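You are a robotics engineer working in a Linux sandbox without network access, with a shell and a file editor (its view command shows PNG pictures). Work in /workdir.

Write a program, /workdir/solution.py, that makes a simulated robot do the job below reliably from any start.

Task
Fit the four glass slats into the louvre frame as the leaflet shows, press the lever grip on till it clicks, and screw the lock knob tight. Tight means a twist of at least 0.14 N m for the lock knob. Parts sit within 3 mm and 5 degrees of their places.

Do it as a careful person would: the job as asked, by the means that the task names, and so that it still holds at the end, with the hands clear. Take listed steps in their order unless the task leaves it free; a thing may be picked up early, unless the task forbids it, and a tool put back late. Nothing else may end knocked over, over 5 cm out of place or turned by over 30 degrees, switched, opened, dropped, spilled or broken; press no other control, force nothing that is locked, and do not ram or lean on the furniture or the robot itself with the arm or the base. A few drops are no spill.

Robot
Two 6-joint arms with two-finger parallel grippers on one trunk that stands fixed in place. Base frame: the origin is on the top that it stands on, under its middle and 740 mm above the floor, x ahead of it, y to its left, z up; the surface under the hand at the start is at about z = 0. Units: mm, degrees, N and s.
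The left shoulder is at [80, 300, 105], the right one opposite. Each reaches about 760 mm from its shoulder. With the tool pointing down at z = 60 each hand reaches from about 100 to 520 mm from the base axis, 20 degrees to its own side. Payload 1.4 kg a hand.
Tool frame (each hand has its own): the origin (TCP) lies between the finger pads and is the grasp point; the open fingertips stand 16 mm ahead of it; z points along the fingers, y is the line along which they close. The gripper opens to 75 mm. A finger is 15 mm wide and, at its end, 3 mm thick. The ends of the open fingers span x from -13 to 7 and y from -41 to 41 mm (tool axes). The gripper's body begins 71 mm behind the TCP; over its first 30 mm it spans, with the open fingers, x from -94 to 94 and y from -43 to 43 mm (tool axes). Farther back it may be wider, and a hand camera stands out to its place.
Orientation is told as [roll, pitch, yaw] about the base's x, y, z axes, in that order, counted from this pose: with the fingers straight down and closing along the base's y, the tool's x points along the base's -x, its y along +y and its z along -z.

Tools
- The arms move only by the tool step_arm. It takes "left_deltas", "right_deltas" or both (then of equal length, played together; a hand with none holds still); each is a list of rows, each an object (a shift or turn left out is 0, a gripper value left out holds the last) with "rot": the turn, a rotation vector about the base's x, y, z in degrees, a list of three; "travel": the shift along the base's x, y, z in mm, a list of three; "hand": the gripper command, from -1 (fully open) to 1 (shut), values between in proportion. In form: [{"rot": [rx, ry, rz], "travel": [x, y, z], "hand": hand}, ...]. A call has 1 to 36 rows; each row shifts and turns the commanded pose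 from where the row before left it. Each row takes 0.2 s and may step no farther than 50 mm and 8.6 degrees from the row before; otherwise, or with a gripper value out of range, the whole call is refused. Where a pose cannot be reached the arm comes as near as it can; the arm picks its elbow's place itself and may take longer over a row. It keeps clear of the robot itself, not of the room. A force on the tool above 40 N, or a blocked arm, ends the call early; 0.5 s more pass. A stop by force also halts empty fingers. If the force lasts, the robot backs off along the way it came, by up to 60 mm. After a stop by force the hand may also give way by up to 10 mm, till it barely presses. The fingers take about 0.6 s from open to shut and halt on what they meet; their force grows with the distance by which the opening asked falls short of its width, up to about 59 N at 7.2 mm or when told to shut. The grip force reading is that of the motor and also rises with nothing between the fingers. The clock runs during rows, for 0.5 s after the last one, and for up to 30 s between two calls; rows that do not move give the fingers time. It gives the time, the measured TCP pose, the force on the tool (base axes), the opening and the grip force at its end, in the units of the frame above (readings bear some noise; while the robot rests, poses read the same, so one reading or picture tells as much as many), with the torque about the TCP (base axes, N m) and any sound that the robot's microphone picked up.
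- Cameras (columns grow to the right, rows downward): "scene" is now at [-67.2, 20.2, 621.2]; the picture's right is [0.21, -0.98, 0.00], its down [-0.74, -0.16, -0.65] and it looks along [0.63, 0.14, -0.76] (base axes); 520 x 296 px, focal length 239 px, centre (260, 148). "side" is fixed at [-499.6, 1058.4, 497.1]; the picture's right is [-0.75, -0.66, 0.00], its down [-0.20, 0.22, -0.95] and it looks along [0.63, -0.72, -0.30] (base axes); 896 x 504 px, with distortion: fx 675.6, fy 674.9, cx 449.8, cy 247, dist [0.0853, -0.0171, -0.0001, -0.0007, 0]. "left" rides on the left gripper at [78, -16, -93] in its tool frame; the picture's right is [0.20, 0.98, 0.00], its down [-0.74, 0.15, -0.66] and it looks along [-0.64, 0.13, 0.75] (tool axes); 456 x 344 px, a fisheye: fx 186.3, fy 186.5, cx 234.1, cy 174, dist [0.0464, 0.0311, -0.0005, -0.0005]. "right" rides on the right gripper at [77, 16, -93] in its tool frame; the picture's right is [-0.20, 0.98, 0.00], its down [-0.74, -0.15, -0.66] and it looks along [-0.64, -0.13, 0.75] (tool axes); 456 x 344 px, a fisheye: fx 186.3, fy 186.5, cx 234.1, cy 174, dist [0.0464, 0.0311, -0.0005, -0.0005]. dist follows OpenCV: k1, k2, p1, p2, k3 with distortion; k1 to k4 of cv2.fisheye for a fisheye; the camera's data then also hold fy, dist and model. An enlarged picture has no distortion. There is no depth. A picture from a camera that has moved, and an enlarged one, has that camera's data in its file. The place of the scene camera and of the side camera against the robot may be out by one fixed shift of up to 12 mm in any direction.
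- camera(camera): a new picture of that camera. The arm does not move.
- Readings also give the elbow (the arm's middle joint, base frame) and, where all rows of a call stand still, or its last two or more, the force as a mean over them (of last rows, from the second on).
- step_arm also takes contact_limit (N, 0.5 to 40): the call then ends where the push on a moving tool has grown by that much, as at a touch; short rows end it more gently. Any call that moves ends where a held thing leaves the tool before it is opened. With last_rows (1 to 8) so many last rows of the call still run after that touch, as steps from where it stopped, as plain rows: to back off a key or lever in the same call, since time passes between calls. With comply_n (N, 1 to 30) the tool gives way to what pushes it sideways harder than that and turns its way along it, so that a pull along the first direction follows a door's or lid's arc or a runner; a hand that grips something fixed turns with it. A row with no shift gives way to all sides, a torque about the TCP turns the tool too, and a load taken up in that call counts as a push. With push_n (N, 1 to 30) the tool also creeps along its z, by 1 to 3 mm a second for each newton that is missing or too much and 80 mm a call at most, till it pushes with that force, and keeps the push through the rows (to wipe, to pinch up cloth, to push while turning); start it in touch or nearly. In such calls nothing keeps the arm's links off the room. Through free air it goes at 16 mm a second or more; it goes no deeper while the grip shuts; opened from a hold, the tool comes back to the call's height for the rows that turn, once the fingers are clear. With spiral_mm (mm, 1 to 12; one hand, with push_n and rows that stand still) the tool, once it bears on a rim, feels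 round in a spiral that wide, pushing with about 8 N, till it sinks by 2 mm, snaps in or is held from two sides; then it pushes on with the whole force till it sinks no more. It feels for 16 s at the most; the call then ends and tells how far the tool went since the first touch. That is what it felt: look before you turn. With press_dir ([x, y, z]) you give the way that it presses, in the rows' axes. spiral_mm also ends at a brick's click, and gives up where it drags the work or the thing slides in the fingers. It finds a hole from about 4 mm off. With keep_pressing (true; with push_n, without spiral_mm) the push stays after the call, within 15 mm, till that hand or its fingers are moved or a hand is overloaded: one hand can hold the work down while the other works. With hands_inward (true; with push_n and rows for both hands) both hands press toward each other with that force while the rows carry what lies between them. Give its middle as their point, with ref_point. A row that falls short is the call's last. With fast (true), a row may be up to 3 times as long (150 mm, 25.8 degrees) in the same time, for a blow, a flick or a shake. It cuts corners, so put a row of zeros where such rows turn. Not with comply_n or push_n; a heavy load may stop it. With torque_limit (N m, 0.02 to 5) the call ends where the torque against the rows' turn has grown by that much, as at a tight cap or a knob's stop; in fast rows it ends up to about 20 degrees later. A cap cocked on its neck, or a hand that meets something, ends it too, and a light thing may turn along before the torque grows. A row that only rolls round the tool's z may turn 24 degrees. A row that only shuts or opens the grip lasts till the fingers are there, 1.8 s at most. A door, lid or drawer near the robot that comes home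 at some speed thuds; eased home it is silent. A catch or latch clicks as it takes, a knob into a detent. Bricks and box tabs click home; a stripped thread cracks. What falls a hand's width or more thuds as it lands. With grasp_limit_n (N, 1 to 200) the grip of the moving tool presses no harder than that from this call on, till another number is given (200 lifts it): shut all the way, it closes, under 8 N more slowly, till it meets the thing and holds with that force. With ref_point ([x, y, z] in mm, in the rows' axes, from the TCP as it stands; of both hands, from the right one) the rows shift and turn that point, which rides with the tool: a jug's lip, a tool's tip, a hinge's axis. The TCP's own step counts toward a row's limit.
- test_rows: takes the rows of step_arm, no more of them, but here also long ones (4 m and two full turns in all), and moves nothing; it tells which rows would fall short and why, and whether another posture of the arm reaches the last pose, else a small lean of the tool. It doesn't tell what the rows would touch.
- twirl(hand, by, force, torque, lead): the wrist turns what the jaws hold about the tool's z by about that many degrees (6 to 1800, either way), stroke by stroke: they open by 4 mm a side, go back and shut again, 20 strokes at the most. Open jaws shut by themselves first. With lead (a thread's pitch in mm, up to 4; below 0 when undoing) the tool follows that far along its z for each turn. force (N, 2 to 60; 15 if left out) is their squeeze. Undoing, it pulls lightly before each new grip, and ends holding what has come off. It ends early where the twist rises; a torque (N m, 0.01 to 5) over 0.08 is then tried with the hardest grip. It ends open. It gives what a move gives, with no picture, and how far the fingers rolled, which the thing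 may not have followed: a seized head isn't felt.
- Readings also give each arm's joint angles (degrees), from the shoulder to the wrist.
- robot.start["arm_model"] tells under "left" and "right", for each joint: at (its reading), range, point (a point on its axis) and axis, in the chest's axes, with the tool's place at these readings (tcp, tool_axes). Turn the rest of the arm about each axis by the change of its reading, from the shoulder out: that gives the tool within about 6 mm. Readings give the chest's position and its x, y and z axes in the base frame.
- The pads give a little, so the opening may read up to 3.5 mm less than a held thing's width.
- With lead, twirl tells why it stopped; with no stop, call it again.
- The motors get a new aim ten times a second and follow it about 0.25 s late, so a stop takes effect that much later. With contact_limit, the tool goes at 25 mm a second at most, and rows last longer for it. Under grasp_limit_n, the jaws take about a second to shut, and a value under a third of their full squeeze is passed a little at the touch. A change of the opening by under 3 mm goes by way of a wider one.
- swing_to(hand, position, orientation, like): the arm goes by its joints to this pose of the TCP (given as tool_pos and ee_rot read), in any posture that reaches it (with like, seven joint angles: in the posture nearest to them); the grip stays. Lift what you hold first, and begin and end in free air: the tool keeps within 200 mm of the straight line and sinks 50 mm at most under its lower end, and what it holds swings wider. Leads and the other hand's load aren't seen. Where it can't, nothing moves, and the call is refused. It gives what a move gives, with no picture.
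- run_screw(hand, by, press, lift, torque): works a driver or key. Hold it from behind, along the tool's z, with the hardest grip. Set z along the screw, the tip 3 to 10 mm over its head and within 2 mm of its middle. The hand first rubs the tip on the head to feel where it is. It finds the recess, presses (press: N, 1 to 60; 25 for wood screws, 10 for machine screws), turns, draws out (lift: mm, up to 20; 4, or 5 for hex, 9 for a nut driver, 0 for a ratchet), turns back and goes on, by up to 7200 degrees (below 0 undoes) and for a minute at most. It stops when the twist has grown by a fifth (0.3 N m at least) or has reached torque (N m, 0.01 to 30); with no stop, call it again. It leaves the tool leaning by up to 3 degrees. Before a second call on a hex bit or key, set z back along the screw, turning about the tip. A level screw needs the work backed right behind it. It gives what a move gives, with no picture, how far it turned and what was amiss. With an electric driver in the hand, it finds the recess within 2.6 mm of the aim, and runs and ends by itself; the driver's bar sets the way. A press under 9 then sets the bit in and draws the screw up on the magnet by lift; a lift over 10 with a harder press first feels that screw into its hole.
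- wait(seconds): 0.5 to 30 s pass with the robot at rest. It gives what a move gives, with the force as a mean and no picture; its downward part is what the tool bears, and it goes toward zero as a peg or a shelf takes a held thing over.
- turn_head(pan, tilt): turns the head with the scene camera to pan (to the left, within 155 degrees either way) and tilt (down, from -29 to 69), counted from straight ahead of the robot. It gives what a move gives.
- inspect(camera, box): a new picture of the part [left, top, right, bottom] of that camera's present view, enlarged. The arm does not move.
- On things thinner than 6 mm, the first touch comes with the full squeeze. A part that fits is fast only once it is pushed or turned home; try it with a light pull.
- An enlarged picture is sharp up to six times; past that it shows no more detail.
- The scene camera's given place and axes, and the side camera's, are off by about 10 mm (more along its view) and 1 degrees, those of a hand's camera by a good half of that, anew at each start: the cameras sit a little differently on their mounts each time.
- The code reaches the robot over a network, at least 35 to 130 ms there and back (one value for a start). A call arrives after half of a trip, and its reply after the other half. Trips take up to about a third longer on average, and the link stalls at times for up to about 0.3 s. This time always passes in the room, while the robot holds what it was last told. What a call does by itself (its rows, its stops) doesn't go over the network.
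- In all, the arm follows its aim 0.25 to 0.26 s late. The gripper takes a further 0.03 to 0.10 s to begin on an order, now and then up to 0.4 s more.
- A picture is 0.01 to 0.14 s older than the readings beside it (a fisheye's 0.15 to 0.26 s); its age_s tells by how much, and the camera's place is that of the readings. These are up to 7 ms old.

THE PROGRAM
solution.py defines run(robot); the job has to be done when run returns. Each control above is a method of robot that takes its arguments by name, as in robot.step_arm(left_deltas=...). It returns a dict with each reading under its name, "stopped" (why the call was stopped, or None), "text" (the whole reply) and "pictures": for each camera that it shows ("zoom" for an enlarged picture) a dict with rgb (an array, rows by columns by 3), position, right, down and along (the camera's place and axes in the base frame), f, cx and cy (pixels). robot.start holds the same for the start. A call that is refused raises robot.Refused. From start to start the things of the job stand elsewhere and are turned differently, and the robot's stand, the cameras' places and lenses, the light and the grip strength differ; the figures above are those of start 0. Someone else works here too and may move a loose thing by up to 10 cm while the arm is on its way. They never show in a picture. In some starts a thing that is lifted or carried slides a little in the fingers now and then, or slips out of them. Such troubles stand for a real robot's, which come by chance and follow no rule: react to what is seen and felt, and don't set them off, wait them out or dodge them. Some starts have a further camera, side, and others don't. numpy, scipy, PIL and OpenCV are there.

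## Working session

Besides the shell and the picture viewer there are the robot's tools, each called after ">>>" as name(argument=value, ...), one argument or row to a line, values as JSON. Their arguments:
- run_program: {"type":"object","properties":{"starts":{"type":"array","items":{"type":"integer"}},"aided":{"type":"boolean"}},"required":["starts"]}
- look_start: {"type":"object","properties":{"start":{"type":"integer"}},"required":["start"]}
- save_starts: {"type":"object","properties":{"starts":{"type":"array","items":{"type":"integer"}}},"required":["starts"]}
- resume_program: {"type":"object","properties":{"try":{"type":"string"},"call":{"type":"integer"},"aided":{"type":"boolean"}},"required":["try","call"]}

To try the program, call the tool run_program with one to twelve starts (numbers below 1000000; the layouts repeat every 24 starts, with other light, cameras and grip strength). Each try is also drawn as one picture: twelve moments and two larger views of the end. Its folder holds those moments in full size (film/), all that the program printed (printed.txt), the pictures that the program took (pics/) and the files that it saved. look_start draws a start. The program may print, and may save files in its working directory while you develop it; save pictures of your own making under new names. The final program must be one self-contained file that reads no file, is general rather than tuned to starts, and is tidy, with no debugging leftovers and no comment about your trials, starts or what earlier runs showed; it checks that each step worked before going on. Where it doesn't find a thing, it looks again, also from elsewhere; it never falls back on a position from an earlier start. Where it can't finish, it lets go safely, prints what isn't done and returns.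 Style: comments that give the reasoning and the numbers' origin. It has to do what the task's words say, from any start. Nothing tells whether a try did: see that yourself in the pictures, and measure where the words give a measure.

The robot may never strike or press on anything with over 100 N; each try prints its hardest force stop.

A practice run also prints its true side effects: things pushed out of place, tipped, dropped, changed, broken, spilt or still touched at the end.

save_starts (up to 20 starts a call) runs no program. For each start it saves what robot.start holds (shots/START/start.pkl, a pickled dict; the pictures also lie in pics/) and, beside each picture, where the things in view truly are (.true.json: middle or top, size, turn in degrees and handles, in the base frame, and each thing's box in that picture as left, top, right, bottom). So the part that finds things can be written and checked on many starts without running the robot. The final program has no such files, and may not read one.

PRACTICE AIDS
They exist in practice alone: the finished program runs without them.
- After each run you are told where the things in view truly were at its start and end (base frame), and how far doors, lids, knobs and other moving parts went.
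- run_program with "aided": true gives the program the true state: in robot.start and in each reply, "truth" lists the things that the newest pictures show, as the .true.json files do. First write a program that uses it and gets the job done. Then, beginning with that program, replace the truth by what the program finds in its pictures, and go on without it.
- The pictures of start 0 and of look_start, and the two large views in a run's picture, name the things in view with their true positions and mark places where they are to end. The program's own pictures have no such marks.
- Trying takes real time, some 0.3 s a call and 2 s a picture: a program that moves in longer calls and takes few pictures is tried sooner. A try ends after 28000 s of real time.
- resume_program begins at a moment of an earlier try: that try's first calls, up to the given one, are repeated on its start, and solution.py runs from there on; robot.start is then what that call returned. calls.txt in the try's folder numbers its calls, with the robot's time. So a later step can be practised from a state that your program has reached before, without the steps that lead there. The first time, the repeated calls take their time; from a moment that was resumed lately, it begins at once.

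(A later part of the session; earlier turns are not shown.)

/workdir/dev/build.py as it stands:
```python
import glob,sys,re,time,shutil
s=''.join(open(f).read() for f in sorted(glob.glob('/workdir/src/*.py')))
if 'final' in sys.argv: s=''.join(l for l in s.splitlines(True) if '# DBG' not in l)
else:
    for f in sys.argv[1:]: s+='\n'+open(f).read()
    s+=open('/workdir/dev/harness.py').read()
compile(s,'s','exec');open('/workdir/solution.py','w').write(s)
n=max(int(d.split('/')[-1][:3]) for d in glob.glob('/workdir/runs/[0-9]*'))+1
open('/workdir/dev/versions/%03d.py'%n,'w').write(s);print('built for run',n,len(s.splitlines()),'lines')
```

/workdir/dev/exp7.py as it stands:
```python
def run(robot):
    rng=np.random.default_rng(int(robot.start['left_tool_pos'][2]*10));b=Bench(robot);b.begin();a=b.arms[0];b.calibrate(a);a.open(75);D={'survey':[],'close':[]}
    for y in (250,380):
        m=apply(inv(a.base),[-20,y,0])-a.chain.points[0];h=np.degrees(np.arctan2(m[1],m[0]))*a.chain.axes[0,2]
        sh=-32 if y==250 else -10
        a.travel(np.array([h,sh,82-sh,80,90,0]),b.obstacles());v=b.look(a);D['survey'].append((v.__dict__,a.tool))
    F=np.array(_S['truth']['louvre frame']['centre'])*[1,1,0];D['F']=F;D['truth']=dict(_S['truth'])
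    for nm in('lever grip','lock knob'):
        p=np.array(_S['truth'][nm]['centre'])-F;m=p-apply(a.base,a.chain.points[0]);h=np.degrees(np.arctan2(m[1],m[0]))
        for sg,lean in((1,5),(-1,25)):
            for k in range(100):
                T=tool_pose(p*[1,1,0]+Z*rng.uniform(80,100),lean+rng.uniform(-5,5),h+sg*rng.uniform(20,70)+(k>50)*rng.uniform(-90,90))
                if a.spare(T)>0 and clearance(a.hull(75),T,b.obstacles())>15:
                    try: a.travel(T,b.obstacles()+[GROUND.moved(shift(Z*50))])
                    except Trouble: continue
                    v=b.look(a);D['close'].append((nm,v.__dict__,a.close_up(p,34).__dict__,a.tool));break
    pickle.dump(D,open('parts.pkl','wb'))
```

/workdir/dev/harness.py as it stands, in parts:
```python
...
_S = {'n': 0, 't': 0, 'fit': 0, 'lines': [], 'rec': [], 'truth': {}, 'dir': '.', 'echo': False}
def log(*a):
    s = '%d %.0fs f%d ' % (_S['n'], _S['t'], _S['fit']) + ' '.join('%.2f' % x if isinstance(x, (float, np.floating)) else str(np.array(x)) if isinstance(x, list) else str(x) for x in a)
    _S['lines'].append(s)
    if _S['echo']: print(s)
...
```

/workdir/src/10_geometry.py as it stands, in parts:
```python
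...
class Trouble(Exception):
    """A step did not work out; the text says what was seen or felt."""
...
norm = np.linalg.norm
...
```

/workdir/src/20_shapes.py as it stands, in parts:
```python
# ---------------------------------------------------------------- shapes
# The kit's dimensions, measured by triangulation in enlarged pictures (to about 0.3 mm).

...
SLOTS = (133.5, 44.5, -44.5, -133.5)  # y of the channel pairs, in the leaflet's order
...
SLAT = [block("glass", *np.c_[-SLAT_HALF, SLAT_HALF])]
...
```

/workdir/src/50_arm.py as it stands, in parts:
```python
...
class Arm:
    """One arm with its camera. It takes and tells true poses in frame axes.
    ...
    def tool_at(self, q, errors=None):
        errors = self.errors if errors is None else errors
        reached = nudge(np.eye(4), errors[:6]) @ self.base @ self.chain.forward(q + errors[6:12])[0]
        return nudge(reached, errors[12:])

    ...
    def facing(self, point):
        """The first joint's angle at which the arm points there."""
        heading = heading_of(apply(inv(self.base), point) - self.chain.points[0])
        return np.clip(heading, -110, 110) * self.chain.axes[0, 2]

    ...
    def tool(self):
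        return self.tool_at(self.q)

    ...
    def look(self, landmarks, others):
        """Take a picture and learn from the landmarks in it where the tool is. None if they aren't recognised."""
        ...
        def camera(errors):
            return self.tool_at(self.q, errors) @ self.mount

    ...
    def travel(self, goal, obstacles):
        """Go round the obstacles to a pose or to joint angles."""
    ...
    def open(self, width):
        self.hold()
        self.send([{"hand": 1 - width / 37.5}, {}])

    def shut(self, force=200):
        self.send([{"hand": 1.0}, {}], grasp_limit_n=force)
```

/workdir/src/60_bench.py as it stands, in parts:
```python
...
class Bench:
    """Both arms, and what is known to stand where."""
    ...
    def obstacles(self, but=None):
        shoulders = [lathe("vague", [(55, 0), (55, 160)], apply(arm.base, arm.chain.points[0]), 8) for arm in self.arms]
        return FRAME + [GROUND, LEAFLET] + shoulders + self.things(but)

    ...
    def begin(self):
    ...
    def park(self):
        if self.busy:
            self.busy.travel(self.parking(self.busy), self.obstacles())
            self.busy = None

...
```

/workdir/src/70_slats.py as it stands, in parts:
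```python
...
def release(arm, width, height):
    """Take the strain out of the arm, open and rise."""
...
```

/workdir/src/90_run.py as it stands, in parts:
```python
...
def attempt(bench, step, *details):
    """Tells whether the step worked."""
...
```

>>> run_program(
  starts=[144,146,147,149,150,153,154,155,156,161,163,166],
  aided=true,
)

```text
start 144: the program ran to its end; ended at 954 s after 385 calls; force stops 0; side effects: none; picture: runs/028_start144/film.png
truly, at the start (base frame, mm): glass slat middle [365.0, -60.0, 62.0], turned -90.0 degrees; glass slat middle [365.0, -103.0, 62.0], turned -90.0 degrees; glass slat middle [365.0, -146.0, 62.0], turned -90.0 degrees; glass slat middle [365.0, -189.0, 62.0], turned -90.0 degrees; lever grip middle [250.0, 520.0, 10.0], turned 179.0 degrees; lock knob middle [318.0, 512.0, 13.0], turned -46.0 degrees; louvre frame middle [365.0, 190.0, 68.0], turned -90.0 degrees; louvre work board middle [385.0, 140.0, 17.0], turned -90.0 degrees; louvre leaflet middle [679.0, 128.0, 133.0], turned -92.0 degrees
truly, at the end (base frame, mm): glass slat middle [365.0, 323.0, 72.0], turned -90.0 degrees; glass slat middle [364.0, 235.0, 72.0], turned -90.0 degrees; glass slat middle [366.0, 146.0, 72.0], turned -90.0 degrees; glass slat middle [366.0, 56.0, 72.0], turned -90.0 degrees; lever grip middle [264.0, 191.0, 120.0], turned 53.0 degrees; lock knob middle [252.0, 102.0, 94.0], turned 176.0 degrees; louvre frame middle [365.0, 190.0, 68.0], turned -90.0 degrees
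The louvre is assembled.

start 146: the program ran to its end; ended at 874 s after 356 calls; force stops 0; side effects: none; picture: runs/028_start146/film.png
truly, at the start (base frame, mm): glass slat middle [365.0, -60.0, 62.0], turned -90.0 degrees; glass slat middle [365.0, -103.0, 62.0], turned -90.0 degrees; glass slat middle [365.0, -146.0, 62.0], turned -90.0 degrees; glass slat middle [365.0, -189.0, 62.0], turned -90.0 degrees; lever grip middle [311.0, 522.0, 20.0], turned 42.0 degrees; lock knob middle [286.0, 472.0, 21.0], turned 57.0 degrees; louvre frame middle [365.0, 190.0, 68.0], turned -90.0 degrees; louvre work board middle [385.0, 140.0, 17.0], turned -90.0 degrees
truly, at the end (base frame, mm): glass slat middle [365.0, 324.0, 72.0], turned -90.0 degrees; glass slat middle [363.0, 235.0, 72.0], turned -90.0 degrees; glass slat middle [364.0, 145.0, 72.0], turned -90.0 degrees; glass slat middle [364.0, 56.0, 72.0], turned -90.0 degrees; lever grip middle [264.0, 191.0, 120.0], turned -37.0 degrees; lock knob middle [252.0, 102.0, 94.0], turned -43.0 degrees; louvre frame middle [365.0, 190.0, 68.0], turned -90.0 degrees
The louvre is assembled.

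start 147: the program ran to its end; ended at 916 s after 378 calls; force stops 0; side effects: none; picture: runs/028_start147/film.png
truly, at the start (base frame, mm): glass slat middle [365.0, -60.0, 62.0], turned -90.0 degrees; glass slat middle [365.0, -103.0, 62.0], turned -90.0 degrees; glass slat middle [365.0, -146.0, 62.0], turned -90.0 degrees; glass slat middle [365.0, -189.0, 62.0], turned -90.0 degrees; lever grip middle [252.0, 455.0, 32.0], turned -158.0 degrees; lock knob middle [346.0, 519.0, 9.0], turned -40.0 degrees; louvre frame middle [365.0, 190.0, 68.0], turned -90.0 degrees; stove work board middle [425.0, -240.0, -239.0], turned 0.0 degrees; tambi press work board middle [425.0, 520.0, -235.0], turned 0.0 degrees; louvre work board middle [385.0, 140.0, 17.0], turned -90.0 degrees
truly, at the end (base frame, mm): glass slat middle [364.0, 324.0, 72.0], turned -90.0 degrees; glass slat middle [363.0, 235.0, 72.0], turned -90.0 degrees; glass slat middle [364.0, 146.0, 72.0], turned -90.0 degrees; glass slat middle [366.0, 56.0, 72.0], turned -90.0 degrees; lever grip middle [264.0, 191.0, 120.0], turned 132.0 degrees; lock knob middle [252.0, 102.0, 94.0], turned 169.0 degrees; louvre frame middle [365.0, 190.0, 68.0], turned -90.0 degrees
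The louvre is assembled.

start 149: the program ran to its end; ended at 832 s after 320 calls; force stops 0; side effects: none; picture: runs/028_start149/film.png
truly, at the start (base frame, mm): glass slat middle [365.0, -160.0, 62.0], turned -90.0 degrees; glass slat middle [365.0, -203.0, 62.0], turned -90.0 degrees; glass slat middle [365.0, -246.0, 62.0], turned -90.0 degrees; glass slat middle [365.0, -290.0, 62.0], turned -90.0 degrees; lever grip middle [338.0, 415.0, 20.0], turned 159.0 degrees; lock knob middle [277.0, 427.0, 9.0], turned 122.0 degrees; louvre work board middle [385.0, 40.0, 17.0], turned -90.0 degrees; louvre frame middle [365.0, 90.0, 68.0], turned -90.0 degrees; louvre leaflet middle [675.0, 64.0, 133.0], turned -91.0 degrees
truly, at the end (base frame, mm): glass slat middle [364.0, 224.0, 72.0], turned -90.0 degrees; glass slat middle [366.0, 134.0, 72.0], turned -90.0 degrees; glass slat middle [364.0, 45.0, 72.0], turned -90.0 degrees; glass slat middle [367.0, -43.0, 72.0], turned -90.0 degrees; lever grip middle [264.0, 90.0, 120.0], turned 88.0 degrees; lock knob middle [252.0, 1.0, 94.0], turned -113.0 degrees
The louvre is assembled.

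start 150: the program ran to its end; ended at 731 s after 327 calls; force stops 0; side effects: none; picture: runs/028_start150/film.png
truly, at the start (base frame, mm): glass slat middle [315.0, -110.0, 62.0], turned -90.0 degrees; glass slat middle [315.0, -153.0, 62.0], turned -90.0 degrees; glass slat middle [315.0, -196.0, 62.0], turned -90.0 degrees; glass slat middle [315.0, -239.0, 62.0], turned -90.0 degrees; lever grip middle [225.0, 477.0, 20.0], turned -4.0 degrees; lock knob middle [363.0, 493.0, 9.0], turned -56.0 degrees; louvre frame middle [315.0, 140.0, 68.0], turned -90.0 degrees; louvre leaflet middle [635.0, 117.0, 133.0], turned -90.0 degrees; louvre work board middle [335.0, 90.0, 17.0], turned -90.0 degrees
truly, at the end (base frame, mm): glass slat middle [315.0, 274.0, 72.0], turned -90.0 degrees; glass slat middle [315.0, 184.0, 72.0], turned -90.0 degrees; glass slat middle [316.0, 95.0, 72.0], turned -90.0 degrees; glass slat middle [301.0, -179.0, 37.0], turned 113.0 degrees; lever grip middle [225.0, 477.0, 20.0], turned -4.0 degrees; lock knob middle [363.0, 493.0, 9.0], turned -56.0 degrees; louvre frame middle [315.0, 140.0, 68.0], turned -90.0 degrees
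Trouble: the right arm stopped in row 12 (right hand): the held thing left the tool; the commanded pose is now the measured one
Trouble: no slat is seen in the rack
Trouble: no slat is seen in the rack
Trouble: no slat is seen in the rack
Trouble: no slat is seen in the rack
Trouble: no slat is seen in the rack
Not done: slat 4, the lever grip, the lock knob

start 153: the program ran to its end; ended at 846 s after 332 calls; force stops 0; side effects: none; picture: runs/028_start153/film.png
truly, at the start (base frame, mm): glass slat middle [315.0, -10.0, 62.0], turned -90.0 degrees; glass slat middle [315.0, -53.0, 62.0], turned -90.0 degrees; glass slat middle [315.0, -96.0, 62.0], turned -90.0 degrees; glass slat middle [315.0, -139.0, 62.0], turned -90.0 degrees; lever grip middle [401.0, 575.0, 20.0], turned -35.0 degrees; lock knob middle [245.0, 525.0, 21.0], turned -103.0 degrees; louvre frame middle [315.0, 240.0, 68.0], turned -90.0 degrees; louvre work board middle [335.0, 190.0, 17.0], turned -90.0 degrees; louvre leaflet middle [626.0, 157.0, 133.0], turned -90.0 degrees
truly, at the end (base frame, mm): glass slat middle [315.0, 373.0, 72.0], turned -90.0 degrees; glass slat middle [314.0, 285.0, 72.0], turned -90.0 degrees; glass slat middle [314.0, 195.0, 72.0], turned -90.0 degrees; glass slat middle [316.0, 107.0, 72.0], turned -90.0 degrees; lever grip middle [214.0, 240.0, 120.0], turned -71.0 degrees; lock knob middle [202.0, 151.0, 94.0], turned 148.0 degrees; louvre frame middle [315.0, 240.0, 68.0], turned -90.0 degrees; louvre work board middle [335.0, 190.0, 17.0], turned -90.0 degrees
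The louvre is assembled.

start 154: the program ran to its end; ended at 861 s after 342 calls; force stops 0; side effects: none; picture: runs/028_start154/film.png
truly, at the start (base frame, mm): glass slat middle [365.0, 40.0, 62.0], turned -90.0 degrees; glass slat middle [365.0, -3.0, 62.0], turned -90.0 degrees; glass slat middle [365.0, -46.0, 62.0], turned -90.0 degrees; glass slat middle [365.0, -89.0, 62.0], turned -90.0 degrees; lever grip middle [276.0, 622.0, 20.0], turned -42.0 degrees; lock knob middle [363.0, 635.0, 9.0], turned 121.0 degrees; louvre frame middle [365.0, 290.0, 68.0], turned -90.0 degrees; louvre work board middle [385.0, 240.0, 17.0], turned -90.0 degrees; louvre leaflet middle [677.0, 210.0, 133.0], turned -92.0 degrees
truly, at the end (base frame, mm): glass slat middle [364.0, 424.0, 72.0], turned -90.0 degrees; glass slat middle [364.0, 335.0, 72.0], turned -90.0 degrees; glass slat middle [363.0, 246.0, 72.0], turned -90.0 degrees; glass slat middle [364.0, 157.0, 72.0], turned -90.0 degrees; lever grip middle [264.0, 290.0, 120.0], turned -81.0 degrees; lock knob middle [252.0, 201.0, 94.0], turned 120.0 degrees; louvre frame middle [365.0, 290.0, 68.0], turned -90.0 degrees; louvre work board middle [385.0, 240.0, 17.0], turned -90.0 degrees
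The louvre is assembled.

start 155: the program ran to its end; ended at 877 s after 345 calls; force stops 0; side effects: none; picture: runs/028_start155/film.png
truly, at the start (base frame, mm): glass slat middle [315.0, -160.0, 62.0], turned -90.0 degrees; glass slat middle [315.0, -203.0, 62.0], turned -90.0 degrees; glass slat middle [314.0, -246.0, 62.0], turned -90.0 degrees; glass slat middle [315.0, -289.0, 62.0], turned -90.0 degrees; lever grip middle [405.0, 418.0, 20.0], turned -179.0 degrees; lock knob middle [195.0, 355.0, 21.0], turned -49.0 degrees; louvre frame middle [315.0, 90.0, 68.0], turned -90.0 degrees; louvre work board middle [335.0, 40.0, 17.0], turned -90.0 degrees; louvre leaflet middle [615.0, 40.0, 133.0], turned -90.0 degrees
truly, at the end (base frame, mm): glass slat middle [316.0, 223.0, 72.0], turned -90.0 degrees; glass slat middle [315.0, 134.0, 72.0], turned -90.0 degrees; glass slat middle [316.0, 45.0, 72.0], turned -90.0 degrees; glass slat middle [315.0, -43.0, 72.0], turned -90.0 degrees; lever grip middle [214.0, 90.0, 120.0], turned 101.0 degrees; lock knob middle [202.0, 1.0, 94.0], turned 171.0 degrees
The louvre is assembled.

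start 156: the program ran to its end; ended at 853 s after 347 calls; force stops 0; side effects: none; picture: runs/028_start156/film.png
truly, at the start (base frame, mm): glass slat middle [365.0, -60.0, 62.0], turned -90.0 degrees; glass slat middle [365.0, -103.0, 62.0], turned -90.0 degrees; glass slat middle [365.0, -146.0, 62.0], turned -90.0 degrees; glass slat middle [365.0, -189.0, 62.0], turned -90.0 degrees; lever grip middle [228.0, 434.0, 32.0], turned -9.0 degrees; lock knob middle [352.0, 539.0, 9.0], turned -52.0 degrees; louvre frame middle [365.0, 190.0, 68.0], turned -90.0 degrees; louvre work board middle [385.0, 140.0, 17.0], turned -90.0 degrees
truly, at the end (base frame, mm): glass slat middle [365.0, 324.0, 72.0], turned -90.0 degrees; glass slat middle [366.0, 235.0, 72.0], turned -90.0 degrees; glass slat middle [364.0, 145.0, 72.0], turned -90.0 degrees; glass slat middle [366.0, 57.0, 72.0], turned -90.0 degrees; lever grip middle [264.0, 190.0, 120.0], turned -48.0 degrees; lock knob middle [252.0, 101.0, 94.0], turned -62.0 degrees; louvre frame middle [365.0, 190.0, 68.0], turned -90.0 degrees
The louvre is assembled.

start 161: the program ran to its end; ended at 848 s after 332 calls; force stops 0; side effects: none; picture: runs/028_start161/film.png
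truly, at the start (base frame, mm): glass slat middle [315.0, -110.0, 62.0], turned -90.0 degrees; glass slat middle [315.0, -153.0, 62.0], turned -90.0 degrees; glass slat middle [315.0, -196.0, 62.0], turned -90.0 degrees; glass slat middle [315.0, -239.0, 62.0], turned -90.0 degrees; lever grip middle [295.0, 413.0, 32.0], turned 117.0 degrees; lock knob middle [419.0, 444.0, 21.0], turned -139.0 degrees; louvre frame middle [315.0, 140.0, 68.0], turned -90.0 degrees; louvre work board middle [335.0, 90.0, 17.0], turned -90.0 degrees; louvre leaflet middle [627.0, 62.0, 133.0], turned -92.0 degrees; stove work board middle [375.0, -290.0, -239.0], turned 0.0 degrees; press stand middle [375.0, 460.0, -215.0], turned 0.0 degrees; tambi press work board middle [375.0, 470.0, -235.0], turned 0.0 degrees; press barrel middle [225.0, 500.0, -200.0], turned 0.0 degrees; canoe work board middle [375.0, 90.0, -189.0], turned 0.0 degrees
truly, at the end (base frame, mm): glass slat middle [314.0, 274.0, 72.0], turned -90.0 degrees; glass slat middle [314.0, 184.0, 72.0], turned -90.0 degrees; glass slat middle [316.0, 95.0, 72.0], turned -90.0 degrees; glass slat middle [317.0, 7.0, 72.0], turned -90.0 degrees; lever grip middle [214.0, 140.0, 120.0], turned 58.0 degrees; lock knob middle [202.0, 51.0, 94.0], turned 142.0 degrees; press barrel middle [225.0, 500.0, -200.0], turned 0.0 degrees; louvre frame middle [315.0, 140.0, 68.0], turned -90.0 degrees; press lid middle [115.0, 510.0, -229.0], turned 0.0 degrees
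The louvre is assembled.

start 163: the program ran to its end; ended at 927 s after 379 calls; force stops 0; side effects: none; picture: runs/028_start163/film.png
truly, at the start (base frame, mm): glass slat middle [365.0, -110.0, 62.0], turned -90.0 degrees; glass slat middle [365.0, -153.0, 62.0], turned -90.0 degrees; glass slat middle [365.0, -196.0, 62.0], turned -90.0 degrees; glass slat middle [365.0, -239.0, 62.0], turned -90.0 degrees; lever grip middle [268.0, 362.0, 32.0], turned 103.0 degrees; lock knob middle [243.0, 439.0, 21.0], turned -162.0 degrees; louvre frame middle [365.0, 140.0, 68.0], turned -90.0 degrees; louvre work board middle [385.0, 90.0, 17.0], turned -90.0 degrees; louvre leaflet middle [673.0, 89.0, 133.0], turned -89.0 degrees; stove work board middle [425.0, -290.0, -239.0], turned 0.0 degrees; tambi press work board middle [425.0, 470.0, -235.0], turned 0.0 degrees; canoe work board middle [425.0, 90.0, -189.0], turned 0.0 degrees; pot support middle [180.0, -240.0, -231.0], turned 0.0 degrees
truly, at the end (base frame, mm): glass slat middle [364.0, 273.0, 72.0], turned -90.0 degrees; glass slat middle [364.0, 185.0, 72.0], turned -90.0 degrees; glass slat middle [366.0, 95.0, 72.0], turned -90.0 degrees; glass slat middle [367.0, 6.0, 72.0], turned -90.0 degrees; lever grip middle [264.0, 140.0, 120.0], turned -16.0 degrees; lock knob middle [252.0, 51.0, 94.0], turned 98.0 degrees
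The louvre is assembled.

start 166: the program ran to its end; ended at 871 s after 335 calls; force stops 0; side effects: none; picture: runs/028_start166/film.png
truly, at the start (base frame, mm): glass slat middle [365.0, -10.0, 62.0], turned -90.0 degrees; glass slat middle [365.0, -53.0, 62.0], turned -90.0 degrees; glass slat middle [365.0, -96.0, 62.0], turned -90.0 degrees; glass slat middle [365.0, -139.0, 62.0], turned -90.0 degrees; lever grip middle [253.0, 529.0, 32.0], turned -167.0 degrees; lock knob middle [379.0, 580.0, 9.0], turned -156.0 degrees; louvre frame middle [365.0, 240.0, 68.0], turned -90.0 degrees; louvre work board middle [385.0, 190.0, 17.0], turned -90.0 degrees; louvre leaflet middle [670.0, 167.0, 133.0], turned -90.0 degrees; canoe work board middle [425.0, 190.0, -189.0], turned 0.0 degrees
truly, at the end (base frame, mm): glass slat middle [364.0, 373.0, 72.0], turned -90.0 degrees; glass slat middle [364.0, 285.0, 72.0], turned -90.0 degrees; glass slat middle [364.0, 196.0, 72.0], turned -90.0 degrees; glass slat middle [364.0, 107.0, 72.0], turned -90.0 degrees; lever grip middle [264.0, 240.0, 120.0], turned 134.0 degrees; lock knob middle [252.0, 151.0, 94.0], turned 34.0 degrees; louvre frame middle [365.0, 240.0, 68.0], turned -90.0 degrees; louvre work board middle [385.0, 190.0, 17.0], turned -90.0 degrees
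The louvre is assembled.
```

```bash
cd /workdir; python3 dev/slips.py 027 028 | cut -c1-330; r=150; n=$(grep -m1 TROUBLE runs/028_start$r/log.txt | cut -d' ' -f1); dev/lg 028_start$r . 3000 190 | awk -v n=$n '$1>=n-14 && $1<=n+6' | grep -v ' look \| rest ' | head -40; echo $n
```

```text
027_start109 14 27:slat[ 0 -9 5] +11s w4.5; 54:slat[-0 -6 5] +11s w4.5; 159:grip[-4 5 2] +11s w18.5; 195:knob[-2 5 -0] +12s w26.9; 228:knob[-8 -1 -0] +4s w26.2; 236:knob[ 0 -11 -3] +4s w26.2; 241:knob[ 0 -11 -2] +4s w26.2; 245:knob[-7 -1 -0] +4s w26.2; 93:slat[ 3 -3 -3] +11s w4.5; 124:slat[-1 -4 -6] +10s w4.5
027_start120 8 25:slat[-18 -0 -22] +3s w4.6; 28:slat[ -1 -16  3] +14s w4.6; 57:slat[ -2 -10  4] +11s w4.6; 81:slat[ 0 -6 4] +11s w4.6; 160:grip[-1 12 -3] +12s w18.6; 161:grip[-7 7 -3] +19s w18.6; 184:grip[-4 -2 -1] +59s w18.6; 204:knob[-9 -4 -6] +10s w27.0; 227:knob[-2 13 -0] +12s w27.0; 228:knob[-6 2 0] +19s w27.0; 121:slat[ 7 
027_start121 8 27:slat[-7 5 -1] +12s w4.6; 54:slat[1 5 0] +11s w4.6; 90:slat[-3 3 0] +12s w4.6; 203:STOP stopped in row 27 (lef; 203:knob[-37 -6 -26] +10s w0.0; 221:knob[ 1 -3 3] +13s w26.6; 131:slat[-6 8 2] +11s w4.6
027_start124 8 26:slat[ 4 11 1] +12s w4.7; 52:slat[ 6 10 3] +12s w4.7; 79:slat[6 6 2] +11s w4.7; 104:slat[6 2 4] +10s w4.7; 141:grip[-3 -9 8] +12s w18.9; 177:slat[-63 149 -1] +3s w0.0; 196:knob[-5 2 3] +12s w27.0; 197:knob[ 2 -2 -3] +16s w27.0
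027_start127 8 187:grip[-3 4 2] +13s w18.7; 188:grip[-4 0 3] +21s w18.7; 226:knob[-6 2 0] +12s w26.8; 124:slat[-5 2 -2] +11s w4.7
027_start134 7 27:slat[-5 -9 4] +11s w4.8; 163:grip[-5 9 1] +12s w19.0; 199:knob[-10 -1 -3] +12s w26.9; 69:slat[ 4 -1 -1] +12s w4.8; 100:slat[ 6 -4 -2] +11s w4.8; 126:slat[ 4 -5 -2] +9s w4.8
027_start135 7 27:slat[10 12 3] +12s w4.8; 56:slat[12 6 4] +11s w4.8; 81:slat[12 2 4] +11s w4.8; 164:grip[ 4 -13 -1] +12s w18.6; 204:knob[-8 -1 -1] +12s w26.4; 205:knob[ 6 -2 -4] +17s w26.4; 126:slat[ 5 -8 -4] +11s w4.8
027_start136 8 27:slat[-6 5 1] +12s w4.8; 55:slat[-3 5 -2] +11s w4.8; 158:grip[-6 -6 9] +10s w18.9; 179:grip[ 4 -2 -0] +12s w18.9; 123:slat[5 0 0] +10s w4.8
027_start140 7 29:slat[4 5 4] +12s w4.8; 57:slat[5 1 6] +11s w4.8; 86:slat[5 1 4] +12s w4.8; 192:grip[ 2 -5 1] +12s w19.0; 232:knob[-3 -5 1] +12s w26.9; 127:slat[ 4 -2 -1] +11s w4.8
027_start141 8 28:slat[ -9 -22  2] +12s w4.6; 57:slat[-10 -12  4] +11s w4.6; 86:slat[-7 -7 5] +11s w4.6; 159:grip[ 1 -10  0] +7s w18.6; 181:grip[ 1 23 -1] +12s w18.8; 182:grip[3 1 2] +15s w18.8; 219:knob[ 4 15 0] +12s w26.7; 220:knob[-5 1 3] +17s w26.7
027_start143 8 27:slat[12 24 -4] +11s w4.8; 56:slat[16 15 -1] +11s w4.8; 83:slat[14 7 -1] +11s w4.8; 162:grip[ -0 -27  1] +11s w18.5; 199:knob[ -0 -5 -40] +3s w0.0; 217:knob[-21 -18 12] +12s w26.5; 218:knob[ 0 1 -4] +14s w26.5; 121:slat[-3 3 -2] +11s w4.8
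028_start144 8 27:slat[ -1 -14  3] +11s w4.8; 55:slat[-2 -9 4] +11s w4.8; 89:slat[ 0 -6 4] +11s w4.8; 177:grip[-2 14 -5] +13s w19.0; 178:grip[-5 5 -1] +20s w19.0; 197:grip[-3 -3 0] +54s w18.8; 214:knob[-7 -5 -7] +10s w26.5; 237:knob[-2 12 0] +12s w26.8; 238:knob[-7 2 -0] +19s w26.8; 131:slat[11 -8 -3] +10s w4.8
028_start146 7 27:slat[-1 -6 2] +12s w4.7; 59:slat[ 1 -6 5] +11s w4.7; 85:slat[-24  1 -14] +3s w4.3; 90:slat[ 3 -3 4] +14s w4.3; 167:grip[-2 4 1] +12s w18.7; 207:knob[-5 3 -1] +12s w27.0; 130:slat[-3 4 -1] +10s w4.7
028_start147 11 27:slat[ -5 -10  2] +12s w4.8; 31:slat[-4 0 -4] +20s w4.8; 59:slat[-6 -6 2] +11s w4.8; 89:slat[-3 -4 5] +12s w4.8; 173:grip[ 2 11 -1] +12s w18.8; 230:knob[ 7 5 -0] +12s w26.9; 130:slat[-20 -1 -10] +3s w4.8
028_start149 7 27:slat[-10 -13  6] +12s w4.8; 159:grip[-7 21 -1] +12s w18.8; 192:knob[ 1  0 -10] +3s w25.8; 195:knob[ 4 8 -4] +13s w25.8; 196:knob[ -8 -15 -1] +20s w25.8; 69:slat[-6 -2 -5] +12s w4.8; 98:slat[-5 -4 -5] +11s w4.8; 125:slat[-3 -2 -3] +9s w4.8
028_start150 4 25:slat[-8 43 -5] +3s w4.6; 27:slat[-26 -38  9] +11s w4.6; 56:slat[ 2 41 3] +3s w4.6; 60:slat[-17 -12 10] +12s w4.6; 69:slat[ 4 2 -1] +33s w4.6; 72:slat[-4 -3 0] +37s w4.6; 83:slat[ 5 2 -1] +66s w4.6; 111:slat[-4 0 -2] +11s w4.6; 139:STOP stopped in row 12 (rig; 139:slat[-95 -2 -75] +6s w0.0
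028_start153 7 27:slat[ -1 -13  3] +12s w4.5; 58:slat[ -2 -11  5] +11s w4.5; 84:slat[-6 -7 3] +10s w4.5; 110:slat[ 1 -4 6] +10s w4.5; 149:grip[1 8 1] +11s w18.9; 194:knob[-2 8 1] +13s w26.2
028_start154 7 26:slat[-4 -1 1] +12s w4.6; 155:grip[4 3 1] +11s w19.0; 197:knob[-6 3 1] +12s w25.5
028_start155 7 28:slat[ -7 -10  3] +11s w4.7; 176:grip[-9 18 2] +12s w18.9; 216:knob[-0 18 -1] +12s w26.7; 217:knob[-6 2 0] +17s w26.7; 76:slat[ 9 -1 -3] +12s w4.7; 108:slat[ 15 -13 -3] +11s w4.7; 138:slat[ 13 -20 -2] +10s w4.7
028_start156 7 27:slat[-5 0 -6] +3s w4.7; 29:slat[-14 -14 -2] +12s w4.7; 58:slat[-10 -10  3] +11s w4.7; 88:slat[-10 -4  2] +12s w4.7; 167:grip[-3 17 2] +12s w18.9; 214:knob[-17 12  2] +12s w25.8
028_start161 7 28:slat[ 5 -14  7] +12s w4.7; 55:slat[ 4 -12  9] +11s w4.7; 161:grip[-9 2 1] +12s w18.7; 201:knob[-11  1 -1] +12s w26.9; 99:slat[10 -4 -0] +11s w4.7; 126:slat[ 9 -9 -0] +10s w4.7
028_start163 8 29:slat[ 2 -8 5] +11s w4.8; 57:slat[ 2 -6 6] +11s w4.8; 161:grip[ 3 -3 -1] +7s w18.5; 183:grip[-2 4 0] +12s w19.0; 226:knob[-3 4 -0] +13s w26.8; 96:slat[-4 -1 -4] +11s w4.8
028_start166 7 27:slat[-2 -7 2] +12s w4.8; 57:slat[-2 -5 4] +11s w4.8; 83:slat[-1 -4 4] +11s w4.8; 126:slat[ 2 -3 4] +11s w4.8; 161:grip[-0 6 2] +12s w18.7
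126 323s f81 bear (0, 0, 0) (0, 0, 0) [-41.52 -43.29 96.73] 62.19 [-0.4 0.2 -0.1] [-0.02 0.08 -0.02]
128 327s f81 creep [-41.52 -43.29 156.48] [0.84 0.53 0.29] [-0.05 -0.5 0.85 -1.05 0.08 -0.07] [-0.3 -2. -0.6]
129 327s f83 slat [0.51 -0.11 0.09 -0.08 0.03 -0.08] 1.00 76 1.00 [0.51 -44.61 72.09] ERR [-0.5 0.4 0.1]
129 327s f83 plan right -30.00 30.00 [135.08 124.71 67.88 94.97] [13.13 20.19 4.56 29.11] 26.00
132 338s f83 creep [-30. -379. 140.] [0.64 -0.15 -0.19] [0.25 -0.05 0.14 -0.26 0.53 0.19] [-0.1 -0.2 -0.6]
133 338s f85 slat [1.63 -0.03 0.14 -0.04 0.11 -0.11] 0.99 79 1.00 [1.63 -379.03 62.14] ERR [1.6 -0. 0.1]
134 342s f85 creep [-28.46 -379.07 140.14] [0.62 -0.01 -1.06] [0.07 0.01 0.28 -0.4 0.16 -0.09] [-0.1 0.3 0.1]
135 347s f85 creep [-28.46 -379.07 86.14] [0.73 -0.37 -0.45] [-0.07 0.27 -0.08 -0.09 0.06 -0.16] [0.7 0.3 -0.1]
136 348s f85 width 4.60 59.60
137 352s f85 creep [-28.46 -379.07 126.13] [2.28 0.28 -0.34] [0.06 -0.01 0.27 -0.81 0.27 0.07] [0.3 -0.1 -3.]
138 352s f87 slat [1.1 -0.17 -0.32 -0.06 -0.23 0.26] 0.90 127 1.00 [3.82 -378.26 102.11] ERR [2.8 -0.3 0.1]
139 355s f87 TEXT step_arm stopped in row 12 (right hand): the held thing left the tool; the commanded pose is now the measured one
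140 356s f87 TROUBLE fit_slat Trouble('the right arm stopped in row 12 (right hand): the held thing left the tool; the commanded pose is now the measured one')
141 358s f87 bear (0, 0, 0) (0, 0, 0) [-2.16 -315.99 172.85] 24.11 [1. 0.2 0.4] [0.02 0. -0.01]
143 362s f87 creep [-2.16 -315.99 217.85] [1.49 0.84 1.02] [0.12 -0.13 0.08 -0.54 0.22 0.03] [-0.9 -0.1 -1.7]
144 362s f89 slat [0.01 -3.27 0.69 3.28 -0.01 -0.04] 0.49 27 0.70 [0.01 -339.27 62.69] ERR [14. -20.3 25.7]
144 362s f90 slat [0.01 -3.52 0.12 3.9 -0.03 -0.13] 0.49 27 0.70 [0.01 -339.52 62.12] ERR [14. -20.5 25.1]
144 362s f91 slat [0.02 -3.53 1.43 3.23 -0.02 -0.05] 0.49 27 0.68 [0.02 -339.53 63.43] ERR [14. -20.5 26.4]
144 362s f92 slat [-0.38 -1.12 14.28 1.12 -0.43 -0.12] 0.42 25 0.64 [-0.38 -337.12 76.28] ERR [13.6 -18.1 39.3]
144 362s f93 slat [-0.75 -0.13 19.3 0.32 -0.89 -0.02] 0.47 41 0.64 [-0.75 -336.13 81.3] ERR [13.3 -17.1 44.3]
144 362s f93 TROUBLE fit_slat Trouble('no slat is seen in the rack')
145 365s f93 bear (0, 0, 0) (0, 0, 0) [-1.56 -315.37 219.28] 24.01 [-0.1 0.1 0.2] [0.01 -0.03 0.01]
140
```

View /workdir/runs/028_start150/film.png

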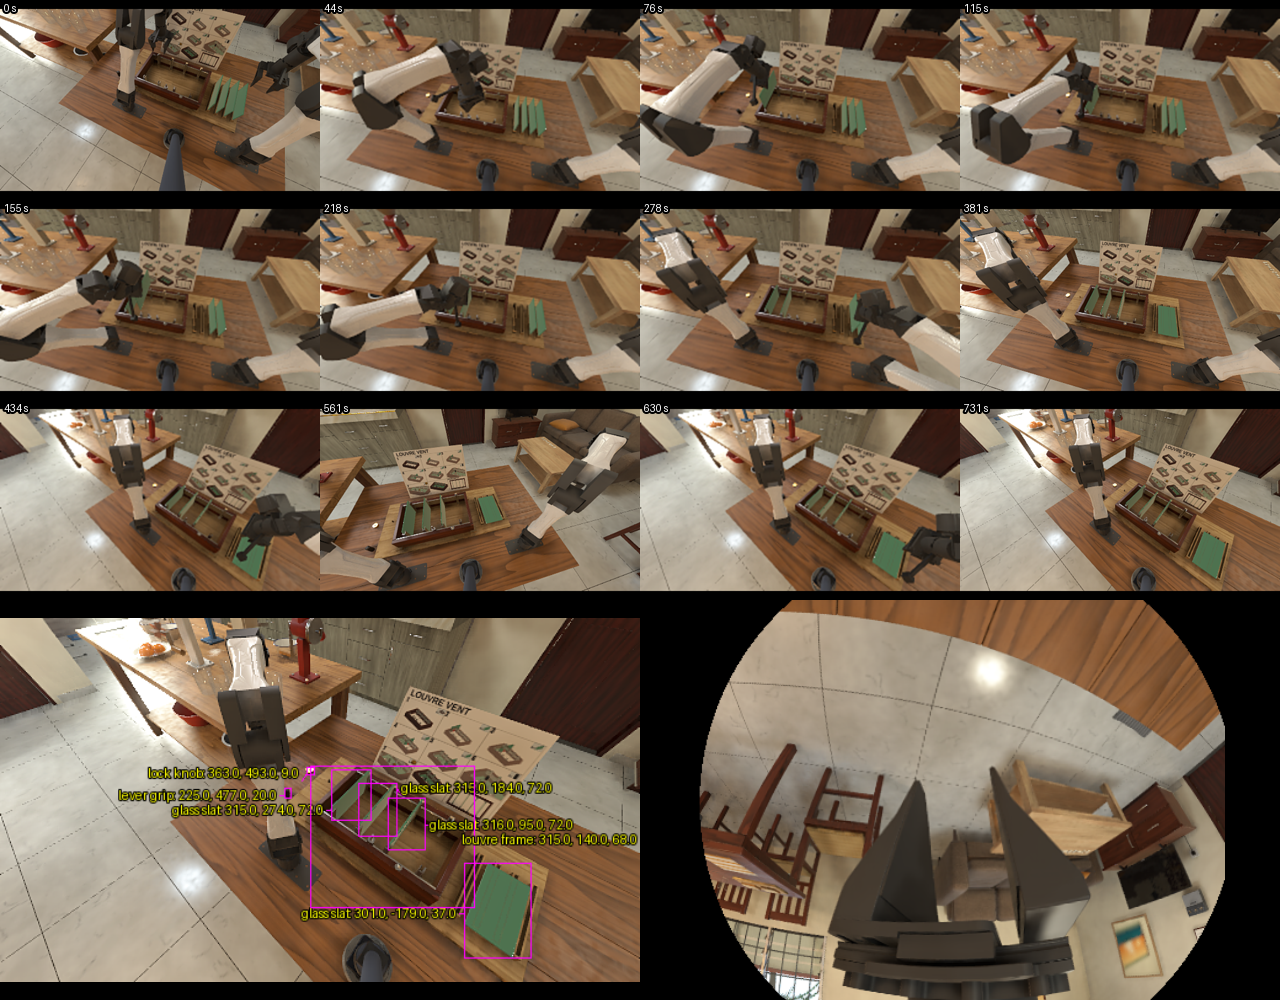

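```bash
cd /workdir; cp -r src /tmp/src_028; cat > dev/drop.py <<'E'

# ---- practice only: let a slat go in mid-carry
_D = {}
_play0, _take0, _run0 = Arm.play, take_slat, run
def _play(self, path, tremble=False):
    if self.body is SLAT and not tremble and _D.get('armed'):
        _D['armed'] = False
        P = self.tool_at(path)[:, :3, 3]
        far = np.r_[0, np.cumsum(norm(np.diff(P, axis=0), axis=1))]
        n = int(np.searchsorted(far, min(_D['far'], 0.85 * far[-1])))
        rows, send = [], self.send
        self.send = lambda r, **k: rows.extend(dict(x) for x in r)
        _play0(self, path[:n + 2])
        del self.send
        rows[-4]['hand'] = 1 - 9 / 37.5
        for s in range(0, len(rows), 36): self.send(rows[s:s + 36])
        self.shut()
        log('DROP', _D['k'], far[n], self.tool[:3, 3])
        _D['dropped'] = True
        raise Trouble('dropped on purpose')
    _play0(self, path, tremble)
Arm.play = _play
def take_slat(bench, slot):
    _take0(bench, slot)
    if SLOTS.index(slot) == _D['k'] and not _D.get('dropped'): _D['armed'] = True
def _slats():
    F = np.array(_S['truth']['louvre frame']['centre']) * [1, 1, 0]
    return [(np.array(x['centre']) - F, x['tilt'], x['yaw']) for x in _S['all'] if x['name'] == 'glass slat']
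def _seed(robot):
    rng = np.random.default_rng(int(np.asarray(robot.start['pictures']['scene']['rgb'], float).mean() * 3) + int(robot.start['left_tool_pos'][0] * 10))
    _D.update(k=int(rng.integers(4)), far=rng.uniform(30, 230))
E
cat > dev/exp12.py <<'E'
def run(robot):
    _seed(robot)
    bench = Bench(robot); bench.begin()
    for slot in SLOTS:
        if not attempt(bench, fit_slat, slot): break
    arm = bench.busy; last = arm.tool[:3, 3]
    release(arm, 75, 45)
    views = []
    for swing, shoulder, bend, tilt, roll in ((0, -10, 75, 90, 0), (-18, -5, 72, 112, 0), (18, -5, 72, 68, 0), (0, 12, 80, 90, 0)):
        arm.travel(np.array([arm.facing([0, last[1], 0]) + swing, shoulder, 82 - shoulder, bend, tilt, roll]), bench.obstacles())
        views.append(bench.look(arm).__dict__)
    bench.park(); robot.camera(camera='scene')
    S = _slats()
    pickle.dump(dict(views=views, k=_D['k'], slats=S, side=arm.side, last=last), open('views.pkl', 'wb'))
    log('LANDED', _D['k'], arm.side, last.round(), [s for s in S if abs(s[0][2] - 72) > 1 or min(abs(s[0][1] - np.array(SLOTS))) > 3].__repr__())
E
python3 dev/build.py dev/drop.py dev/exp12.py
```

```text
built for run 29 1894 lines
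```

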